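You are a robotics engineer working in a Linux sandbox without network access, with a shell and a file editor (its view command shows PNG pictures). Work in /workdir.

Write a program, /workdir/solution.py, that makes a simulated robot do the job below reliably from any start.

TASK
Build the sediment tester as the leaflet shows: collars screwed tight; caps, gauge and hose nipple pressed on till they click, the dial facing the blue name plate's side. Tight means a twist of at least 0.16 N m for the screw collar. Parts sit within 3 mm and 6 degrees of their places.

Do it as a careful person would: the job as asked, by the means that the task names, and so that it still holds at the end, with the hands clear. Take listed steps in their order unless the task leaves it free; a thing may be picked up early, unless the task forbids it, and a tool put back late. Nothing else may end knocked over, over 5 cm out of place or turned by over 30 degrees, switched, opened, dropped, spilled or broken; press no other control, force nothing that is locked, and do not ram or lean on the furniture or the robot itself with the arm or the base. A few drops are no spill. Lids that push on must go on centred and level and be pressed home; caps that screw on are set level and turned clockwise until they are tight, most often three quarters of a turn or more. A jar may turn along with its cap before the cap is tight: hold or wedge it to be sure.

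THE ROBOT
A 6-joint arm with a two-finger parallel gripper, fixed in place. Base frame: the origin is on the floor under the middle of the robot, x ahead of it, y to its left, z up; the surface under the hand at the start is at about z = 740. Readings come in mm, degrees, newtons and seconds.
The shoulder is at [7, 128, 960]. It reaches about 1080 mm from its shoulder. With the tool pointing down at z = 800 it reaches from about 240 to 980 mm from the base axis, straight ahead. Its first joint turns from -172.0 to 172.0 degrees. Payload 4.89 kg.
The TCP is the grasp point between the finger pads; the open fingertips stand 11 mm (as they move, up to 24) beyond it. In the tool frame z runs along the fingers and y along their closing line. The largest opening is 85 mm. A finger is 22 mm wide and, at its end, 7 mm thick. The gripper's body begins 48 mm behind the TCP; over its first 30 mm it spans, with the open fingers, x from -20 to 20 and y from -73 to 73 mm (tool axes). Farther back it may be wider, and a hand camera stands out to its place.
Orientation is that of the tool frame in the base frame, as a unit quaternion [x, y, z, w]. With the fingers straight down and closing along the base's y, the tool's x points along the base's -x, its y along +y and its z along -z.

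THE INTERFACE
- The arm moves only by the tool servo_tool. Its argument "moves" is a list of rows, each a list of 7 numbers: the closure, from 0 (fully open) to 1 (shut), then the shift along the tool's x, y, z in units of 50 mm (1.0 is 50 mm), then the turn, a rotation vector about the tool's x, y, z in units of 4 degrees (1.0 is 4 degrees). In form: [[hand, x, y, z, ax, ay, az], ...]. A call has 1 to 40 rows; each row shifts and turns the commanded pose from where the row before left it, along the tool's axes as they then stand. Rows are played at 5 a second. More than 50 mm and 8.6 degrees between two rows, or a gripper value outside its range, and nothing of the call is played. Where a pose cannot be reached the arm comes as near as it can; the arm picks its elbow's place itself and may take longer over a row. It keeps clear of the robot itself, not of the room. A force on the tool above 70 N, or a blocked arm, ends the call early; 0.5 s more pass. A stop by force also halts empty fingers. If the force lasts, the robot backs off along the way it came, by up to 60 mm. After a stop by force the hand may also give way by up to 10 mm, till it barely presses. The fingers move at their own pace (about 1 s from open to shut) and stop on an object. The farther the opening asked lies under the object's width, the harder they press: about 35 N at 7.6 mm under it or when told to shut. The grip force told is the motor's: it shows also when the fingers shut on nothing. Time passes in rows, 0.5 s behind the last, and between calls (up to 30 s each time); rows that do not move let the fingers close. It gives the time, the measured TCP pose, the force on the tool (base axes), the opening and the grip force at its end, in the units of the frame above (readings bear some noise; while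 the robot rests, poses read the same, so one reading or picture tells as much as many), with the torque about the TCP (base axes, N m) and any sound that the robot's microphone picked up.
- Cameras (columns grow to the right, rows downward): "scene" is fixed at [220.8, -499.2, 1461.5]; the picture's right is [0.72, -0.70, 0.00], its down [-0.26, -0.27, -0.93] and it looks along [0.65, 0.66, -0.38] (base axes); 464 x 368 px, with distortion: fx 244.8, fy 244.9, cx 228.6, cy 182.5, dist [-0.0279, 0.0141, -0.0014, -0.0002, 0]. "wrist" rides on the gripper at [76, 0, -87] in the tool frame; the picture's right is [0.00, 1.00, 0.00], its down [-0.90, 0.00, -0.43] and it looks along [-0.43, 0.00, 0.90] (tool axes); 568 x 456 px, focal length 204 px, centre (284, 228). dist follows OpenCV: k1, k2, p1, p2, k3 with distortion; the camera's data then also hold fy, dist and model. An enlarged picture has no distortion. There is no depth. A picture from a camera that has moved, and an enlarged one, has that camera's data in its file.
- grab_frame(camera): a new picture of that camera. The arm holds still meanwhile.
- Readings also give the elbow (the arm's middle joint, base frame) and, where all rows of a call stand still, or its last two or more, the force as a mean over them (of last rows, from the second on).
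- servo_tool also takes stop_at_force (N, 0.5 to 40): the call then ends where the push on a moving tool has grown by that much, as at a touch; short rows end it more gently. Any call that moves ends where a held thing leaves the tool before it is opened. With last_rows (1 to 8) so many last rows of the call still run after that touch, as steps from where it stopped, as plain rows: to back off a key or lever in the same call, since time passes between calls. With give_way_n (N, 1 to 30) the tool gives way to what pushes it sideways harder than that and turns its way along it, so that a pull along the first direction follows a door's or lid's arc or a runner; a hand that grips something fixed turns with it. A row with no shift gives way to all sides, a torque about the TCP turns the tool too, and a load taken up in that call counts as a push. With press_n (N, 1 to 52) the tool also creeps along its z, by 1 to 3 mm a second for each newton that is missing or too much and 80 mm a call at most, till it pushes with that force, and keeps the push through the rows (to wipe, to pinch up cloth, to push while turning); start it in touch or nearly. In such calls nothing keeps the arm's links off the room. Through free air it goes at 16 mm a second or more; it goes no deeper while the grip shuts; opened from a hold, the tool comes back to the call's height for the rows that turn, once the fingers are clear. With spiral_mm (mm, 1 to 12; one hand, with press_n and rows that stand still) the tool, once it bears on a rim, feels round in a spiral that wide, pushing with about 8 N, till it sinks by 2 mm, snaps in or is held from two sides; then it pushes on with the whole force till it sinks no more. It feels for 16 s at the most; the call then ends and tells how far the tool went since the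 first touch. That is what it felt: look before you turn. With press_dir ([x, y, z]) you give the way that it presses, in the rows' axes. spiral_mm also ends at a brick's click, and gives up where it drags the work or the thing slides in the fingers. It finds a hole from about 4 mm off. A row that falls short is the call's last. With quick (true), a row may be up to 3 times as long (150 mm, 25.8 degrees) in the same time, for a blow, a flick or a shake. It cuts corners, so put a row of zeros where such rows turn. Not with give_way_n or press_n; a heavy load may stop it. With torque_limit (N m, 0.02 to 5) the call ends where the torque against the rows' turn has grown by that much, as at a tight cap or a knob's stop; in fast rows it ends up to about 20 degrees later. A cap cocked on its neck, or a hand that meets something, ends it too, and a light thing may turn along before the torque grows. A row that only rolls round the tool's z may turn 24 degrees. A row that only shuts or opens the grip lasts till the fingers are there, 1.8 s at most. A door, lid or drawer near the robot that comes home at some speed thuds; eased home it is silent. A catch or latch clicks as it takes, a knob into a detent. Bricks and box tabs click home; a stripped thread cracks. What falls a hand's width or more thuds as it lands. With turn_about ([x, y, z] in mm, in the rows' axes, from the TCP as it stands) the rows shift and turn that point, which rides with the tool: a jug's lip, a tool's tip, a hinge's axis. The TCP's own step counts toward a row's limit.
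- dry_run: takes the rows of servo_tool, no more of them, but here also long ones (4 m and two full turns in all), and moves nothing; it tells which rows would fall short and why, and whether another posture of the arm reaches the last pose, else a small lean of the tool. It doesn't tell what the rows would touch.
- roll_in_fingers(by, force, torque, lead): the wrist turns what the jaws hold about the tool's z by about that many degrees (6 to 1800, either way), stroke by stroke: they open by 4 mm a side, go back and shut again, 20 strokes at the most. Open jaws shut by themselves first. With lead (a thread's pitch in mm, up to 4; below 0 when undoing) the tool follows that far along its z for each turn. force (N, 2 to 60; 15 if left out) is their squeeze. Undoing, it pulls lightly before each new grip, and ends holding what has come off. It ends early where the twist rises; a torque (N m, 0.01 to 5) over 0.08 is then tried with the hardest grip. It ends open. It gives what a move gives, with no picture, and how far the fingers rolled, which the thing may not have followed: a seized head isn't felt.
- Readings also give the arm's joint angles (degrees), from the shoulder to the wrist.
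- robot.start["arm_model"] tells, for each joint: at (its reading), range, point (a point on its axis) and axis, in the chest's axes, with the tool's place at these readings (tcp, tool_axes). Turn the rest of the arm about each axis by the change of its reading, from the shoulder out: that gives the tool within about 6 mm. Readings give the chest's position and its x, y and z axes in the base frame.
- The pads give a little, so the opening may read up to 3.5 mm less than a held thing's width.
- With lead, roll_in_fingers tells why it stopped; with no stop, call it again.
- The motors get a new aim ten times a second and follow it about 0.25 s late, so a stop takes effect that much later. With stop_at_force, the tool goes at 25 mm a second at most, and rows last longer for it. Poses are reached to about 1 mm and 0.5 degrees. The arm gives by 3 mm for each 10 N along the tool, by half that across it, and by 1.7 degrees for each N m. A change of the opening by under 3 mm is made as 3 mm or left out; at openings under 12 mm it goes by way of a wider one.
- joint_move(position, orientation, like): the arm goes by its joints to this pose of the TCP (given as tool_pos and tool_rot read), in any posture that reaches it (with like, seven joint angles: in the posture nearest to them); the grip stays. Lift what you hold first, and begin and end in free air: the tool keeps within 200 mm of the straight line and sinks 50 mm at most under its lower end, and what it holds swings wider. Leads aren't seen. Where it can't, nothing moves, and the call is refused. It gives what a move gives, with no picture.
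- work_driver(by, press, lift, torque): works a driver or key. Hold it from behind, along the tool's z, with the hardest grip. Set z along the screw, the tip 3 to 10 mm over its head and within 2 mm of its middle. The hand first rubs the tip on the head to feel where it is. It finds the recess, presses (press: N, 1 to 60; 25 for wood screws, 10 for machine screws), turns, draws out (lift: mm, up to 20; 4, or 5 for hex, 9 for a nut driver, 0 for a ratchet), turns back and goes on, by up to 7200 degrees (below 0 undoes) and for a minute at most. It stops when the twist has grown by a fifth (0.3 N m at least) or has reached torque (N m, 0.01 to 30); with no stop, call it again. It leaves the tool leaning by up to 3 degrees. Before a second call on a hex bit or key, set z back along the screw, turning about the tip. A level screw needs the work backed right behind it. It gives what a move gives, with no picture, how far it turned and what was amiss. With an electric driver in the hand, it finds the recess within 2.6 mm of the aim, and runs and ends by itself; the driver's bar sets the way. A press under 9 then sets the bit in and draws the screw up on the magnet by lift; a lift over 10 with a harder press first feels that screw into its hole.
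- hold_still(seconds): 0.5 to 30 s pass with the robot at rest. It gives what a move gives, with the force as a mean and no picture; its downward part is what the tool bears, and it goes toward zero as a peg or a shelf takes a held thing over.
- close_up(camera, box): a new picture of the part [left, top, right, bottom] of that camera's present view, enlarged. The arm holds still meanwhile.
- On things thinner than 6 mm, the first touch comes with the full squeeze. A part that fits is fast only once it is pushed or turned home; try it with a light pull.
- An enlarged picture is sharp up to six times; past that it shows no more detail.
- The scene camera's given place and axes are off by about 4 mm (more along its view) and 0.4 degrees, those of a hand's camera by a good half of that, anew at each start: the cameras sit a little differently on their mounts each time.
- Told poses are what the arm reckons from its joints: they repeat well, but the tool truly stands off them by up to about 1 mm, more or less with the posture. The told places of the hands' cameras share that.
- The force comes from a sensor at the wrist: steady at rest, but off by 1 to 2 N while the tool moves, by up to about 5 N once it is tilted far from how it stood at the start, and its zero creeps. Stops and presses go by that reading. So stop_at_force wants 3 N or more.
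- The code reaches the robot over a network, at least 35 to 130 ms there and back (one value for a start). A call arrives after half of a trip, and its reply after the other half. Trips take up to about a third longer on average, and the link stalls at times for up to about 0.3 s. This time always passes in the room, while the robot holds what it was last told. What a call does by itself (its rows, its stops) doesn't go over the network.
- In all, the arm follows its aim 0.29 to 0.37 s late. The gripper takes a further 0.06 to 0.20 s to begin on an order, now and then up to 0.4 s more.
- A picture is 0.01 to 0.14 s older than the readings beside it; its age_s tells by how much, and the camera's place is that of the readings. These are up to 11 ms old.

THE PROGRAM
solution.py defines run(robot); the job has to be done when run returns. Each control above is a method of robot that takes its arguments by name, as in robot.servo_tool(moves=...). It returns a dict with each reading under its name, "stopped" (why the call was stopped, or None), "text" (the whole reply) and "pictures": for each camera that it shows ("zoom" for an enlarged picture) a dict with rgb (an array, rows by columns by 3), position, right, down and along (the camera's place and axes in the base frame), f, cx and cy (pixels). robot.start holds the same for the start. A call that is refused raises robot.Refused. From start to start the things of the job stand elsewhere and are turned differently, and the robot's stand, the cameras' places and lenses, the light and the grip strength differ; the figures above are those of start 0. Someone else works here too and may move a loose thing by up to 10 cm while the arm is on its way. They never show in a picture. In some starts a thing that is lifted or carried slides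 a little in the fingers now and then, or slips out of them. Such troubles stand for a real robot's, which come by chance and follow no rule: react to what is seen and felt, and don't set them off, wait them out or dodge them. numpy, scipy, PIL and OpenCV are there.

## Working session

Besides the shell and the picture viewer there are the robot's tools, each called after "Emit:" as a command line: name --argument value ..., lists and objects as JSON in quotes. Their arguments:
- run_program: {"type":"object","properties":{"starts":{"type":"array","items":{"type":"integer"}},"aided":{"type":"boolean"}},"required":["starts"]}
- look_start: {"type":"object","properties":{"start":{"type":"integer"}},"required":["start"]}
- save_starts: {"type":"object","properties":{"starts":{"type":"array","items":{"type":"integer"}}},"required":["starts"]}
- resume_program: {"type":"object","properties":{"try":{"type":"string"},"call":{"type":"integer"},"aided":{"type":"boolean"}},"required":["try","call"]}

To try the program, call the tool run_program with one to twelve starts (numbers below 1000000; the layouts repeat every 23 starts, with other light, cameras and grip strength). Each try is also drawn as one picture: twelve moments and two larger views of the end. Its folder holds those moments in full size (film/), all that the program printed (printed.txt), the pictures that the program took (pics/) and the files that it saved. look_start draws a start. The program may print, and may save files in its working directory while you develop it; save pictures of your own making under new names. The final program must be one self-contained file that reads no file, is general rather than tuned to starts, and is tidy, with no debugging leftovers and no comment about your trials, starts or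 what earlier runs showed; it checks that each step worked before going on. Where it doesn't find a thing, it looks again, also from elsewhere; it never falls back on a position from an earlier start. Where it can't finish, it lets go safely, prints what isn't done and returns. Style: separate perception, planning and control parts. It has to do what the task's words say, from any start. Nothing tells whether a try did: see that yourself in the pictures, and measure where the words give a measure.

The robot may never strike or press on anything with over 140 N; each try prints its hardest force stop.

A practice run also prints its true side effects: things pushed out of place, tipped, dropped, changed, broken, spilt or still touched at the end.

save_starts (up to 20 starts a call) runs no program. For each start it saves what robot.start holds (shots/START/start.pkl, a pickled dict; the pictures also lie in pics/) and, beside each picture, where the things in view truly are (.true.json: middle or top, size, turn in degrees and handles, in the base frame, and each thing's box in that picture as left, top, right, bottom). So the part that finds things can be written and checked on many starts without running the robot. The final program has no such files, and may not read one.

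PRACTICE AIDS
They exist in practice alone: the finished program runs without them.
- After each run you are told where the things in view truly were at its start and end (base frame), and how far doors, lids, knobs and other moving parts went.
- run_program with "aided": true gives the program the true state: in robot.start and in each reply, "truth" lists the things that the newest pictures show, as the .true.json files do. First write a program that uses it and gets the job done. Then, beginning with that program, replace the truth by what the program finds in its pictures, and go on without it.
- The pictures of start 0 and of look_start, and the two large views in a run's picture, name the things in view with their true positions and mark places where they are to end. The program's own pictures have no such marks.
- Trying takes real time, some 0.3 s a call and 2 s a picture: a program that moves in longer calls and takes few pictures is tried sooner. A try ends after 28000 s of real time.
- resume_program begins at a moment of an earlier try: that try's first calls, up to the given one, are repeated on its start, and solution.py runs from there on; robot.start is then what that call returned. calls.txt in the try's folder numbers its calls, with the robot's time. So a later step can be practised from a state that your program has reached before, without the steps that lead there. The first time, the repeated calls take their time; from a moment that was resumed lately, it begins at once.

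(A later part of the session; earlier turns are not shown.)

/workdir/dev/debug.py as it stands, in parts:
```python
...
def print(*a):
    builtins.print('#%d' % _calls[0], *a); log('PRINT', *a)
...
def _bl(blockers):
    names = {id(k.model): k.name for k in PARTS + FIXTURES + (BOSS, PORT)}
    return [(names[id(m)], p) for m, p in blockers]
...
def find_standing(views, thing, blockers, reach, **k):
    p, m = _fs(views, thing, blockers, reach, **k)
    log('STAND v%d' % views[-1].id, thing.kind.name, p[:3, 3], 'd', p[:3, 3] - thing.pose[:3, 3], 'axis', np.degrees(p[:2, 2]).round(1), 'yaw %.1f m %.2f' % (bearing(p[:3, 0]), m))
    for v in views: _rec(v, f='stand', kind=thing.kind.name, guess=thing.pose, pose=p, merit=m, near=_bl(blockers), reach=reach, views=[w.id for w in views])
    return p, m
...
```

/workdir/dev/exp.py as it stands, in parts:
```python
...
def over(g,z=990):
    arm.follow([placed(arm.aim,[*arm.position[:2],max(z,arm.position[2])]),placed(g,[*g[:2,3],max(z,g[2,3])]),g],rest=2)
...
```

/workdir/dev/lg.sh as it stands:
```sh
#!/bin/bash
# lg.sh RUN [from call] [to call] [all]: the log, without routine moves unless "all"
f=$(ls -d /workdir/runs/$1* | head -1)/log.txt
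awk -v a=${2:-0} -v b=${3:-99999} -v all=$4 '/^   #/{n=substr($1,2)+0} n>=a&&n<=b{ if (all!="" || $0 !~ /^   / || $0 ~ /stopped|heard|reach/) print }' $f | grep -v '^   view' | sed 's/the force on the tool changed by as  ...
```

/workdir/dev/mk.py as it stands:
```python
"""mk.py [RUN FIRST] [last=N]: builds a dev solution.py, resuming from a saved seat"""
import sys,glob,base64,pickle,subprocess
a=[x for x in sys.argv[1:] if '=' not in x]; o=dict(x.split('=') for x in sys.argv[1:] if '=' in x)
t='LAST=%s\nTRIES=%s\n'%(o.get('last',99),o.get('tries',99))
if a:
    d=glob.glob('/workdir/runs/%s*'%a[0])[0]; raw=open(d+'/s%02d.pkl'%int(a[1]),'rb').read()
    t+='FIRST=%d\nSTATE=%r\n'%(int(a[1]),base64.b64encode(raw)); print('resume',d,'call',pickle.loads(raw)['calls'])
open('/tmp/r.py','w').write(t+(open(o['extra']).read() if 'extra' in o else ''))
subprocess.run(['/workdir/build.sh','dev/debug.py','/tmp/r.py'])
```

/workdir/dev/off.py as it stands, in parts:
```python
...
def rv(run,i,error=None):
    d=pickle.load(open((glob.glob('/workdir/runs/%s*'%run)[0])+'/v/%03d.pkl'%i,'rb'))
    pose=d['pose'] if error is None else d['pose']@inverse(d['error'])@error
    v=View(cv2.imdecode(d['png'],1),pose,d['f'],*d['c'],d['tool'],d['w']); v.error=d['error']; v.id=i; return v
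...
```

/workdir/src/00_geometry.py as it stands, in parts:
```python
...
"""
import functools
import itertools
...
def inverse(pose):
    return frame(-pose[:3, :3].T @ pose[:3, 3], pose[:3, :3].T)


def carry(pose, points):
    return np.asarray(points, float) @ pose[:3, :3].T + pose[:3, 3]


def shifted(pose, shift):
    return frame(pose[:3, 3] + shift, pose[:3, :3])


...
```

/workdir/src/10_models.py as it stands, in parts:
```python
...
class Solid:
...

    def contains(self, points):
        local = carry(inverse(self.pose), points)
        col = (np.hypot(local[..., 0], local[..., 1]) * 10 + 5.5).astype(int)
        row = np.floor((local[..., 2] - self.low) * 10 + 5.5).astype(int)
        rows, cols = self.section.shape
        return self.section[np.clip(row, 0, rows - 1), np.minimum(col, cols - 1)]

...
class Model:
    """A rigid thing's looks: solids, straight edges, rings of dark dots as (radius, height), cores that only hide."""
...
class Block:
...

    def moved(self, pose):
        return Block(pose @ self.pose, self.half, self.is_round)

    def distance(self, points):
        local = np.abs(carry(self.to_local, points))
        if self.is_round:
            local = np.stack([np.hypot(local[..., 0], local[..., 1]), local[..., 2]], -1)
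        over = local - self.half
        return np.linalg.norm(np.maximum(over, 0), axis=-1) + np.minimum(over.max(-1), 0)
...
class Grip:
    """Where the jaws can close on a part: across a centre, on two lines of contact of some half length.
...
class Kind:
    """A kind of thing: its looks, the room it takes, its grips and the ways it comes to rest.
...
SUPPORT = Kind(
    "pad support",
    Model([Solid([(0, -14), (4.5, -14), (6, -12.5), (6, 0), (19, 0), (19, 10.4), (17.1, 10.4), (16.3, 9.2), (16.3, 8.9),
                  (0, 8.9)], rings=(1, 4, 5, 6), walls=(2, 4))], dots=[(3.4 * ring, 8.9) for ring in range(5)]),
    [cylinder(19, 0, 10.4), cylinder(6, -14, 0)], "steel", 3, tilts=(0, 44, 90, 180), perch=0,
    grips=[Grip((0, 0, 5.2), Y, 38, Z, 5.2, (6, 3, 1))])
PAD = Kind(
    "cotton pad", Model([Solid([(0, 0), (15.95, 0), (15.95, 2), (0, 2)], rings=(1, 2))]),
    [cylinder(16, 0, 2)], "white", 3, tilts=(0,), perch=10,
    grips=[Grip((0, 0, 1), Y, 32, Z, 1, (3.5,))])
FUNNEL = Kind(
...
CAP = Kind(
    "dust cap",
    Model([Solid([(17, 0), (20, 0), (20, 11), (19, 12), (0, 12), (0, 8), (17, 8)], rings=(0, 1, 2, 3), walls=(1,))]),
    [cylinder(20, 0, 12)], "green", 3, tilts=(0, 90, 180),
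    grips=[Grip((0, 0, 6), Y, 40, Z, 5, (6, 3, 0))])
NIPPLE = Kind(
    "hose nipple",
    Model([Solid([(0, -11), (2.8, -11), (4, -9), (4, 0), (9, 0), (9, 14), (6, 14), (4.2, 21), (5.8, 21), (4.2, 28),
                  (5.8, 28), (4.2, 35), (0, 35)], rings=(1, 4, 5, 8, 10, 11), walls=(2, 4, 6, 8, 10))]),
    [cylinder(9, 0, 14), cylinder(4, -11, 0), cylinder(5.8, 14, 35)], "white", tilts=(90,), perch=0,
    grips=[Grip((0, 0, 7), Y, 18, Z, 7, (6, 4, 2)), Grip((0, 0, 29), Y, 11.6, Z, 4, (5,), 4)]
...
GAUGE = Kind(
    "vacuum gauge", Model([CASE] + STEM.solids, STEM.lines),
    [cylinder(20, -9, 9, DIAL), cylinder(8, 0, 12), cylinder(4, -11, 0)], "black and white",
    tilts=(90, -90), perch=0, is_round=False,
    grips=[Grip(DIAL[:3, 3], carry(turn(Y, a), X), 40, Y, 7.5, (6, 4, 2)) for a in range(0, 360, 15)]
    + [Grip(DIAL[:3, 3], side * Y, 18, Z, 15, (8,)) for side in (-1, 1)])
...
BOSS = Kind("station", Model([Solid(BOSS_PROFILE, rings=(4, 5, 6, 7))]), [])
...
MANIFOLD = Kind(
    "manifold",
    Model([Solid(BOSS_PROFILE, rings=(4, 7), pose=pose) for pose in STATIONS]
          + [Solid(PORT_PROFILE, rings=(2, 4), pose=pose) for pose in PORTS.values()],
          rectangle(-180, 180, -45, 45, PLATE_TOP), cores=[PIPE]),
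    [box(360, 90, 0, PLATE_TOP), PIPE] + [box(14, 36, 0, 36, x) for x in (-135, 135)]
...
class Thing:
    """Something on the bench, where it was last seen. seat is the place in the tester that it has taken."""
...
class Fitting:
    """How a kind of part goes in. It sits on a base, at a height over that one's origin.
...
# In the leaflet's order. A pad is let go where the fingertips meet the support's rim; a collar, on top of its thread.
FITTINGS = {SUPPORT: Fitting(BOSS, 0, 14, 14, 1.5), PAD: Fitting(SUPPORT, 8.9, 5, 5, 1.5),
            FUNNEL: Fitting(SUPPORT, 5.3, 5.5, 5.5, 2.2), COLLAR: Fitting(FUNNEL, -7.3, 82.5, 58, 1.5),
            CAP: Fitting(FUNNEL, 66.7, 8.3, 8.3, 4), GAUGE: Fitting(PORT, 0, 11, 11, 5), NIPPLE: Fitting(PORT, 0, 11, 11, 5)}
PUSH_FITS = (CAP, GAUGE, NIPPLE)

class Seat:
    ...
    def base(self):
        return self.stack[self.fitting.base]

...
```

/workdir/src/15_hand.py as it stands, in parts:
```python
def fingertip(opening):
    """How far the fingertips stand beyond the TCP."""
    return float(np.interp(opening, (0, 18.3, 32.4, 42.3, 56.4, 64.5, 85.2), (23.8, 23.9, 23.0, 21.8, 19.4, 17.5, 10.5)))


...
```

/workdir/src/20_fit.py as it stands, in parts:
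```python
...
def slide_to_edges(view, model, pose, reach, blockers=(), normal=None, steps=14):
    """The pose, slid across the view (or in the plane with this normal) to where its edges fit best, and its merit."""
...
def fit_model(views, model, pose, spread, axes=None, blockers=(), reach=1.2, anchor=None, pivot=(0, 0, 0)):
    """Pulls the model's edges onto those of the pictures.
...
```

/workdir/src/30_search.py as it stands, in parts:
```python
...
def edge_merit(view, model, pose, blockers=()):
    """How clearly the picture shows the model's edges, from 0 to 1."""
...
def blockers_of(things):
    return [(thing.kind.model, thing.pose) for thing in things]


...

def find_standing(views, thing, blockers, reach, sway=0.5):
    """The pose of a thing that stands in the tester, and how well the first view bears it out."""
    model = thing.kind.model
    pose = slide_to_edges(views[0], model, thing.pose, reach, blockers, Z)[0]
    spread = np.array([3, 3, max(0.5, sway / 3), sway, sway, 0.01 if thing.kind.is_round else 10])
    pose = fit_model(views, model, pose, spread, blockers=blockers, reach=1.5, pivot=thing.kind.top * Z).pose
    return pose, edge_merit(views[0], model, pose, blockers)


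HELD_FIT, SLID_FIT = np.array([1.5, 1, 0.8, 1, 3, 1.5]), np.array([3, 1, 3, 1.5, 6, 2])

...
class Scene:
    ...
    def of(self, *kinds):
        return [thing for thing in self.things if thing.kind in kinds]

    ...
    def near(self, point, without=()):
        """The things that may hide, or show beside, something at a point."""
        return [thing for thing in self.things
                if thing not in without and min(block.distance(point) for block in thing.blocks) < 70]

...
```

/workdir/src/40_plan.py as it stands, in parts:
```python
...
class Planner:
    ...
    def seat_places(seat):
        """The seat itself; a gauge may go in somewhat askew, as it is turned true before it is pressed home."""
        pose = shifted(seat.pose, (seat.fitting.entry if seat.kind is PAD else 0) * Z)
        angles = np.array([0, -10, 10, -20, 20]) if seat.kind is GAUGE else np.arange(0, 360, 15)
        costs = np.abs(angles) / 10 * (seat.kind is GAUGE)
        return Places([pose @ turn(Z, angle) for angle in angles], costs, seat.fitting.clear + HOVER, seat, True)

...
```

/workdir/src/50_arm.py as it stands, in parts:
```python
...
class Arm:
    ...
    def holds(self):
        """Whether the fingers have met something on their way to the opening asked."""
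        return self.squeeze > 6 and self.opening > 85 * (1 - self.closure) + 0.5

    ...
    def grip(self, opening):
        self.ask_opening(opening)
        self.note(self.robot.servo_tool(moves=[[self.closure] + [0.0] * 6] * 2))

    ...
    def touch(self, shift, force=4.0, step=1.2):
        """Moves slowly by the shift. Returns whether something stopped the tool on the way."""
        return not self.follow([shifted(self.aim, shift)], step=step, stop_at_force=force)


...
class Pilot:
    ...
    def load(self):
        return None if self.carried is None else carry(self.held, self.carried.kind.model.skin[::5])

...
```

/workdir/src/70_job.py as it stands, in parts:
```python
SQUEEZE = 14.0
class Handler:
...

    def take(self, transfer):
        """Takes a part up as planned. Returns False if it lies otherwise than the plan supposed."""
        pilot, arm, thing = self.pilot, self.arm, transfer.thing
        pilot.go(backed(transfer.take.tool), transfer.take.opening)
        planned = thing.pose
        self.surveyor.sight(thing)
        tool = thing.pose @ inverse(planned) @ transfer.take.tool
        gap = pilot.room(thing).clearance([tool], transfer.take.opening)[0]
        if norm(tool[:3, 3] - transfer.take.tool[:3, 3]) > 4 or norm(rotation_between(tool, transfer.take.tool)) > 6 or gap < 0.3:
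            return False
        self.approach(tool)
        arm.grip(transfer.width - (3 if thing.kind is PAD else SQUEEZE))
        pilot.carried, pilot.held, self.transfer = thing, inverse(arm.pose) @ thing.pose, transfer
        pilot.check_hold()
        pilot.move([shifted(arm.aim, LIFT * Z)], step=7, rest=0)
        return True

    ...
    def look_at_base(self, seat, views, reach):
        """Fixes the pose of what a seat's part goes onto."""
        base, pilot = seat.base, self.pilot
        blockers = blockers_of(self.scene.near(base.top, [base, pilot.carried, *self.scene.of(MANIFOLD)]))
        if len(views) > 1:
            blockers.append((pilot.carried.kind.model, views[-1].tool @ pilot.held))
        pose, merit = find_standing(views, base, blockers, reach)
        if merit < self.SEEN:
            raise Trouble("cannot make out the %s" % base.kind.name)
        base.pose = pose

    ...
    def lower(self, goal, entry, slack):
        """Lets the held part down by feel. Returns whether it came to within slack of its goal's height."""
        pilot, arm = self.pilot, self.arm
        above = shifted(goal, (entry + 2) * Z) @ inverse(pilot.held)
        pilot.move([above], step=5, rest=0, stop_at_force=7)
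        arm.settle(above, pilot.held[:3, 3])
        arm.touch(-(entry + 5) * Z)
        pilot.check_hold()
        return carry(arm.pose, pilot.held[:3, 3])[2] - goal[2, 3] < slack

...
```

```bash
cd /workdir
python3 - <<'EOF'
def sub(f,a,b,n=1):
    s=open(f).read(); assert s.count(a)>=1,(f,a); open(f,'w').write(s.replace(a,b) if n==0 else s.replace(a,b,n))
f='src/00_geometry.py'
sub(f,'import functools','import copy\nimport functools')
f='src/10_models.py'
sub(f,'''    def contains(self, points):
        local = carry(inverse(self.pose), points)
        col''','''    def moved(self, pose):
        solid = copy.copy(self)
        solid.pose = pose @ self.pose
        return solid

    def contains(self, points):
        local = carry(inverse(self.pose), points)
        col''')
sub(f,'''    grips=[Grip((0, 0, 1), Y, 32, Z, 1, (3.5,))])''','''    grips=[Grip((0, 0, 1), Y, 32, Z, 1, (6, 3.5)), Grip((0, 0, 5), Y, 32, Z, 1, (3.5,), 4)])''')
sub(f,'''PAD = Kind(''','''# A pad's second grip stops just short of the top that it lies on; the last of that way is gone by feel.
PAD = Kind(''')
sub(f,'PAD: Fitting(SUPPORT, 8.9, 5, 5, 1.5)','PAD: Fitting(SUPPORT, 8.9, 1, 1, 1.5)')
sub(f,'''PUSH_FITS = (CAP, GAUGE, NIPPLE)''','''PUSH_FITS, PAD_DROP = (CAP, GAUGE, NIPPLE), 8.5''')
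sub('src/40_plan.py','(seat.fitting.entry if seat.kind is PAD else 0) * Z','PAD_DROP * (seat.kind is PAD) * Z')
f='src/30_search.py'
s=open(f).read(); a=s.index('def find_standing'); b=s.index('HELD_FIT, SLID_FIT')
s=s[:a]+'''def find_standing(views, thing, blockers, reach, sway=0.5, company=()):
    """The pose of a thing that stands in the tester, and how well the first view bears it out.

    company are the things that it stands on or that lie on it; they help to find it.
    """
    model, to_thing = thing.kind.model, inverse(thing.pose)
    whole = model if not company else Model(
        model.solids + [solid.moved(to_thing @ other.pose) for other in company for solid in other.kind.model.solids],
        dots=model.dots)
    spread, pivot = np.array([3, 3, max(0.5, sway / 3), sway, sway, 0.01 if thing.kind.is_round else 10]), thing.kind.top * Z
    fits = [fit_model(views, whole, pose, spread, blockers=blockers, reach=1.5, pivot=pivot)
            for pose in (thing.pose, slide_to_edges(views[0], whole, thing.pose, reach, blockers, Z)[0])]
    merits = [edge_merit(views[0], whole, fit.pose, blockers) + 0.005 * fit.dots / len(views) for fit in fits]
    pose = fits[int(merits[1] > merits[0] + 0.02)].pose
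    if company:
        blockers = list(blockers) + blockers_of(company)
        pose = fit_model(views, model, pose, spread * (0.1, 0.1, 1, 1, 1, 1), blockers=blockers, reach=0.5, pivot=pivot).pose
    return pose, max(merits)


'''+s[b:]
open(f,'w').write(s)
f='src/50_arm.py'
sub(f,'return self.squeeze > 6 and self.opening > 85 * (1 - self.closure) + 0.5','return self.squeeze > 0.8 and self.opening > 3')
f='src/70_job.py'
sub(f,'''        blockers = blockers_of(self.scene.near(base.top, [base, pilot.carried, *self.scene.of(MANIFOLD)]))
''','''        company = [thing for thing in seat.stack.values() if thing is not base]
        blockers = blockers_of(self.scene.near(base.top, [base, *company, pilot.carried, *self.scene.of(MANIFOLD)]))
''')
sub(f,'''find_standing(views, base, blockers, reach)''','''find_standing(views, base, blockers, reach, company=company if base.kind is SUPPORT else ())''')
sub(f,'''        company = [thing for thing in seat.stack.values() if thing is not base]
''','''        company = [thing for thing in seat.stack.values() if thing is not base and base.kind is SUPPORT]
''')
sub(f,"company=company if base.kind is SUPPORT else ())","company=company)")
sub(f,'''        arm.grip(transfer.width - (3 if thing.kind is PAD else SQUEEZE))
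''','''        if thing.kind is PAD and carry(tool, fingertip(transfer.width) * Z)[2] > thing.pose[2, 3]:
            self.pinch(transfer.width)
        else:
            arm.grip(transfer.width - (3 if thing.kind is PAD else SQUEEZE))
''')
sub(f,'''    def take(self, transfer):''','''    def pinch(self, width):
        """Takes a flat pad with the fingertips on the top that it lies on; squeezed hard, it would slip under them."""
        arm = self.arm
        arm.grip(width + 4.5)
        arm.touch(-5 * Z, 3, step=0.6)
        for under in (1.2, 1.5, 1.8):
            arm.grip(width - under)
            if arm.squeeze > 1.5:
                return
            arm.grip(width + 4.5)

    def take(self, transfer):''')
sub(f,"arm.touch(-(entry + 5) * Z)","arm.touch(-(entry + 10) * Z)")
f='dev/debug.py'
sub(f,"reach=reach, views=","reach=reach, company=_bl(blockers_of(k.get('company', ()))), views=")
EOF
cat > /tmp/a.py <<'EOF'
import sys; sys.path.insert(0,'/workdir/dev')
from idv import *
d=pickle.load(open('/workdir/runs/025_start1/s03.pkl','rb'))
for i,j in ((85,0),(88,0),(92,1)):
    v=rv('025',i); T=[p for n,p,s in d['things'] if s==j][0]
    for off in ((0,0,0),(1,.5,0),(-2,3,0)):
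        p,m=find_standing([v],Thing(SUPPORT,shifted(T,off)),[],6,company=[Thing(BOSS,shifted(d['sites'][j],off))]); print(i,p[:3,3],m)
EOF
python3 /tmp/a.py; python3 dev/mk.py tries=4
```

```text
85 [727.4  233.1  819.79] 0.8049084361811345
85 [727.4  233.1  819.79] 0.8050842044652708
85 [727.4  233.1  819.79] 0.8052051954994486
88 [727.64 233.05 819.81] 0.807461242211805
88 [727.64 233.05 819.81] 0.8074597455939254
88 [727.64 233.05 819.81] 0.8074481275100451
92 [791.81 297.01 820.21] 0.8449354385698118
92 [791.81 297.01 820.21] 0.8449574980349248
92 [791.81 297.01 820.21] 0.8449366143094861
```

```bash
cd /workdir && ls && wc -l src/*.py
```

```text
__pycache__
build.sh
dev
pics
runs
shots
solution.py
src
start0
  101 src/00_geometry.py
  308 src/10_models.py
   35 src/15_hand.py
  215 src/20_fit.py
  356 src/30_search.py
  320 src/40_plan.py
  191 src/50_arm.py
  161 src/60_survey.py
  302 src/70_job.py
 1989 total
```

```bash
cd /workdir && cat src/70_job.py
```

```text
SQUEEZE = 14.0


class Handler:
    """Takes parts up and sets them down."""

    SEEN = 0.25

    def __init__(self, pilot, planner, surveyor):
        self.pilot, self.planner, self.surveyor = pilot, planner, surveyor
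        self.arm, self.camera, self.scene = pilot.arm, pilot.camera, pilot.scene
        self.transfer = None

    def approach(self, tool):
        """Brings the fingers in along their own line, feeling for anything in the way."""
        self.pilot.move([backed(tool, 35), backed(tool, 7)], step=5, rest=0, stop_at_force=7)
        self.pilot.move([tool], step=2, stop_at_force=5)

    def withdraw(self, opening):
        self.arm.grip(opening)
        self.pilot.carried = None
        self.pilot.move([backed(self.arm.aim, 12), backed(self.arm.aim)], step=13, rest=2)

    def pinch(self, width):
        """Takes a flat pad with the fingertips on the top that it lies on; squeezed hard, it would slip under them."""
        arm = self.arm
        arm.grip(width + 4.5)
        arm.touch(-5 * Z, 3, step=0.6)
        for under in (1.2, 1.5, 1.8):
            arm.grip(width - under)
            if arm.squeeze > 1.5:
                return
            arm.grip(width + 4.5)

    def take(self, transfer):
        """Takes a part up as planned. Returns False if it lies otherwise than the plan supposed."""
        pilot, arm, thing = self.pilot, self.arm, transfer.thing
        pilot.go(backed(transfer.take.tool), transfer.take.opening)
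        planned = thing.pose
        self.surveyor.sight(thing)
        tool = thing.pose @ inverse(planned) @ transfer.take.tool
        gap = pilot.room(thing).clearance([tool], transfer.take.opening)[0]
        if norm(tool[:3, 3] - transfer.take.tool[:3, 3]) > 4 or norm(rotation_between(tool, transfer.take.tool)) > 6 or gap < 0.3:
            return False
        self.approach(tool)
        if thing.kind is PAD and carry(tool, fingertip(transfer.width) * Z)[2] > thing.pose[2, 3]:
            self.pinch(transfer.width)
        else:
            arm.grip(transfer.width - (3 if thing.kind is PAD else SQUEEZE))
        pilot.carried, pilot.held, self.transfer = thing, inverse(arm.pose) @ thing.pose, transfer
        pilot.check_hold()
        pilot.move([shifted(arm.aim, LIFT * Z)], step=7, rest=0)
        return True

    def look_in_hand(self, view):
        pilot = self.pilot
        held, merit = find_in_hand(view, pilot.carried.kind, pilot.held)
        if merit > self.SEEN:
            pilot.held = held

    def look_at_base(self, seat, views, reach):
        """Fixes the pose of what a seat's part goes onto."""
        base, pilot = seat.base, self.pilot
        company = [thing for thing in seat.stack.values() if thing is not base and base.kind is SUPPORT]
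        blockers = blockers_of(self.scene.near(base.top, [base, *company, pilot.carried, *self.scene.of(MANIFOLD)]))
        if len(views) > 1:
            blockers.append((pilot.carried.kind.model, views[-1].tool @ pilot.held))
        pose, merit = find_standing(views, base, blockers, reach, company=company)
        if merit < self.SEEN:
            raise Trouble("cannot make out the %s" % base.kind.name)
        base.pose = pose

    def hover(self, places, stop):
        """Brings the held part over its place, looking at both. Returns the part's goal and the stop to leave it at."""
        pilot, seat, kind = self.pilot, places.seat, self.pilot.carried.kind
        goal, views = stop.tool @ pilot.held, []
        offset = goal[:3, 3] - seat.pose[:3, 3] if seat else None
        if seat and pilot.go_past(seat.base.top, stop.tool):
            views.append(self.camera.view(seat.base.top, 75))
            self.look_at_base(seat, views, 6)
            goal = placed(goal, seat.pose[:3, 3] + offset)
        for _ in range(3):
            tool = goal @ inverse(pilot.held)
            pilot.go(shifted(tool, places.rise * Z))
            middle = carry(self.arm.pose @ pilot.held, kind.model.middle)
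            view = self.camera.view(middle - 10 * Z, kind.model.span + 45)
            self.look_in_hand(view)
            if seat:
                self.look_at_base(seat, views + [view], 1 if views else 6)
                goal = placed(goal, seat.pose[:3, 3] + offset)
            moved = inverse(tool) @ goal @ inverse(pilot.held)
            if norm(moved[:3, 3]) < 3 and norm(rotation_between(np.eye(4), moved)) < 4:
                break
        return goal

    def lower(self, goal, entry, slack):
        """Lets the held part down by feel. Returns whether it came to within slack of its goal's height."""
        pilot, arm = self.pilot, self.arm
        above = shifted(goal, (entry + 2) * Z) @ inverse(pilot.held)
        pilot.move([above], step=5, rest=0, stop_at_force=7)
        arm.settle(above, pilot.held[:3, 3])
        arm.touch(-(entry + 10) * Z)
        pilot.check_hold()
        return carry(arm.pose, pilot.held[:3, 3])[2] - goal[2, 3] < slack

    def leave(self, places, stop):
        """Sets the held part down in one of the places and lets go."""
        pilot, arm, thing, seat = self.pilot, self.arm, self.pilot.carried, places.seat
        entry, slack = (seat.fitting.entry, seat.fitting.slack) if seat else (4, 3)
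        for attempt in range(8):
            goal = self.hover(places, stop)
            if self.lower(shifted(goal, 0.7 * (attempt > 1) * heading(120 * attempt + 60 * (attempt > 4))), entry, slack):
                thing.pose = arm.pose @ pilot.held
                return self.withdraw(stop.opening)
            pilot.move([placed(arm.aim, [*arm.aim[:2, 3], stop.tool[2, 3] + places.rise])], step=8, rest=0)
            stop = Stop(goal @ inverse(pilot.held), stop.opening, stop.cost)
        raise Trouble("it does not go down into its place")

    def free_hand(self):
        """After a step has failed: notes a part that slipped, puts back one that is still held, and backs away."""
        pilot, arm, thing = self.pilot, self.arm, self.pilot.carried
        arm.rest(1.0)
        if thing is not None and arm.holds:
            home = thing.pose @ inverse(pilot.held)
            arm.follow([shifted(arm.aim, LIFT * Z)], step=7)
            pilot.go(shifted(home, LIFT * Z))
            arm.touch(-(LIFT + 2) * Z)
            thing.pose = arm.pose @ pilot.held
            return self.withdraw(self.transfer.take.opening)
        if thing is not None:
            pilot.carried = None
            self.surveyor.lose(thing, carry(arm.pose @ pilot.held, thing.kind.model.middle))
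        if arm.holds:
            arm.grip(arm.opening + 8)
        room = pilot.room()
        ways = [backed(arm.aim), shifted(arm.aim, STAND_OFF * Z)]
        arm.follow([ways[int(np.argmax(room.clearance([blend(arm.aim, way, 0.3) for way in ways], arm.opening)))]], step=13)


class Assembler:
    """Fills the seats one after another, checking each step and trying again where one fails."""

    def __init__(self, robot):
        self.scene = Scene()
        self.pilot = Pilot(robot, self.scene)
        self.arm, self.camera = self.pilot.arm, self.pilot.camera
        self.surveyor, self.planner = Surveyor(self.pilot), Planner(self.scene, self.pilot.linkage)
        self.handler = Handler(self.pilot, self.planner, self.surveyor)
        self.seats = []

    def inspect(self, seat, thing):
        """Looks from where the hand is how a part sits. Returns its shift from the seat's pose."""
        view = self.camera.view(thing.middle, thing.kind.model.span + 35)
        blockers = blockers_of(self.scene.near(thing.middle, [thing, *self.scene.of(MANIFOLD)]))
        pose, merit = find_standing([view], thing, blockers, 3, sway=2)
        if merit < Handler.SEEN:
            self.surveyor.lose(thing, thing.middle)
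            raise Trouble("it is not in its place")
        thing.pose = pose
        return pose[:3, 3] - seat.pose[:3, 3]

    def move_part(self, seat):
        """Moves a loose part into the seat, or else to where it can be taken better."""
        self.surveyor.find_again(seat.kind)
        transfer = self.planner.next_transfer(seat)
        if transfer is None:
            raise Trouble("none lies where it can be taken")
        if not self.handler.take(transfer):
            return
        thing = transfer.thing
        self.handler.leave(transfer.places, transfer.leave)
        if transfer.places.final:
            if thing.kind is PAD:
                thing.pose = seat.pose
            shift = self.inspect(seat, thing)
            if norm(shift[:2]) > 2.5 or thing.tilt > 6:
                raise Trouble("it sits askew")
            thing.seat, seat.stack[thing.kind] = seat, thing

    def upright_tool(self, thing, point, opening, yaws=range(0, 360, 15)):
        """The handiest tool pose that has the fingertips straight down at a point on a fitted part."""
        tools = np.array([tool_down(point + fingertip(opening) * Z, yaw) for yaw in yaws])
        stop = best_stop(self.pilot.room(thing), tools, stop_costs(self.pilot.linkage, tools, STAND_OFF), opening, LIFT, 25)
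        if stop is None:
            raise Trouble("there is no room for the hand")
        return stop.tool

    def tighten(self, seat):
        """Screws a collar down stroke by stroke, then by small steps till the twist shows that it is tight."""
        pilot, arm, collar = self.pilot, self.arm, seat.part
        width, opening = 55.5, 63.0
        axis = seat.stack[BOSS].pose[:2, 3]
        for stroke in range(7):
            tool = tool_down([*axis, collar.top[2] - 5.5 + fingertip(width)], 0)
            tool = pilot.linkage.rolled(tool, -150)
            if stroke:
                roll = pilot.linkage.roll(arm.aim)
                pilot.move([pilot.linkage.rolled(tool, angle) for angle in np.linspace(roll, -150, 5)], swing=7.5)
            else:
                pilot.go(backed(tool), opening)
                self.handler.approach(tool)
            arm.grip(width - SQUEEZE)
            if not arm.holds:
                raise Trouble("the fingers miss the collar")
            height, running = arm.position[2], True
            while running and pilot.linkage.roll(arm.pose) < 100:
                running = arm.follow([arm.aim @ turn(Z, 60)], swing=8, press_n=5, torque_limit=0.25)
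            while not running and arm.twist < 0.28 and pilot.linkage.roll(arm.pose) < 160:
                arm.follow([arm.aim @ turn(Z, 3)], swing=3)
            twist = arm.twist
            collar.pose = shifted(collar.pose, (arm.position[2] - height) * Z)
            arm.grip(opening)
            arm.aim = arm.pose.copy()
            if twist >= 0.28:
                pilot.move([backed(arm.aim, 70)], step=13, rest=2)
                if self.inspect(seat, collar)[2] > -4:
                    raise Trouble("it binds before it is down")
                return
        raise Trouble("it does not get tight")

    def turn_true(self, seat):
        """Takes the gauge by its faces and turns it in its port till the dial faces the name plate's side."""
        pilot, arm, gauge = self.pilot, self.arm, seat.part
        yaw = bearing(gauge.pose[:3, 0])
        tool = self.upright_tool(gauge, carry(gauge.pose, 27 * Z), 18, [yaw, yaw + 180])
        pilot.go(backed(tool), 30)
        self.handler.approach(tool)
        arm.grip(18 - SQUEEZE)
        if not arm.holds:
            raise Trouble("the fingers miss the gauge")
        upright = with_axis(gauge.pose[:3, 3], Z, gauge.pose[:3, 0])
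        gauge.pose = placed(seat.pose, [*seat.pose[:2, 3], gauge.pose[2, 3]])
        arm.follow([gauge.pose @ inverse(upright) @ tool], swing=3, stop_at_force=20)
        self.handler.withdraw(30)

    def press_home(self, seat):
        """Pushes a part down with the shut fingers till it clicks, and feels how high it then stands."""
        pilot, arm, part = self.pilot, self.arm, seat.part
        top = np.array([*part.top[:2], seat.pose[2, 3] + part.kind.top])
        yaws = bearing(seat.pose[:3, 0]) + np.arange(0, 360, 180 if part.kind is GAUGE else 15)
        tool = self.upright_tool(part, top, 0, yaws)
        pilot.go(backed(tool, 25), 0)
        clicks = arm.clicks
        for force in (26, 38):
            pilot.move([backed(tool, 7)], step=6)
            arm.touch(-30 * Z, force)
            pilot.move([backed(tool, 4)], step=4)
            arm.touch(-9 * Z, 3, step=0.6)
            proud = arm.position[2] - tool[2, 3]
            if arm.clicks > clicks or proud < 0.7:
                pilot.move([backed(tool)], step=13, rest=2)
                part.pose = placed(part.pose, seat.pose[:3, 3])
                self.inspect(seat, part)
                return
        raise Trouble("it does not click")

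    def fasten(self, seat):
        if seat.kind is COLLAR:
            self.tighten(seat)
        if seat.kind is GAUGE:
            self.turn_true(seat)
        if seat.kind in PUSH_FITS:
            self.press_home(seat)

    def fill(self, seat):
        """One more go at a seat."""
        if seat.part is None:
            self.move_part(seat)
        if seat.part is not None:
            self.fasten(seat)
            seat.done = True

    def prepare(self):
        self.arm.follow([placed(self.arm.aim, [*self.arm.position[:2], BENCH_HEIGHT + 330])])
        self.surveyor.survey()
        self.seats = seats_on(self.scene.of(MANIFOLD)[0])

    def build(self):
        self.prepare()
        troubled = False
        while not all(seat.done for seat in self.seats):
            seat = next(seat for seat in self.seats if not seat.done)
            seat.tries += 1
            if seat.tries > 10:
                raise Trouble("cannot fit a %s" % seat.kind.name)
            try:
                if troubled:
                    self.handler.free_hand()
                troubled = False
                self.fill(seat)
            except Trouble as trouble:
                print("%s: %s" % (seat.kind.name, trouble))
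                troubled = True


def run(robot):
    try:
        Assembler(robot).build()
    except Trouble as trouble:
        print("Not done: %s." % trouble)
```

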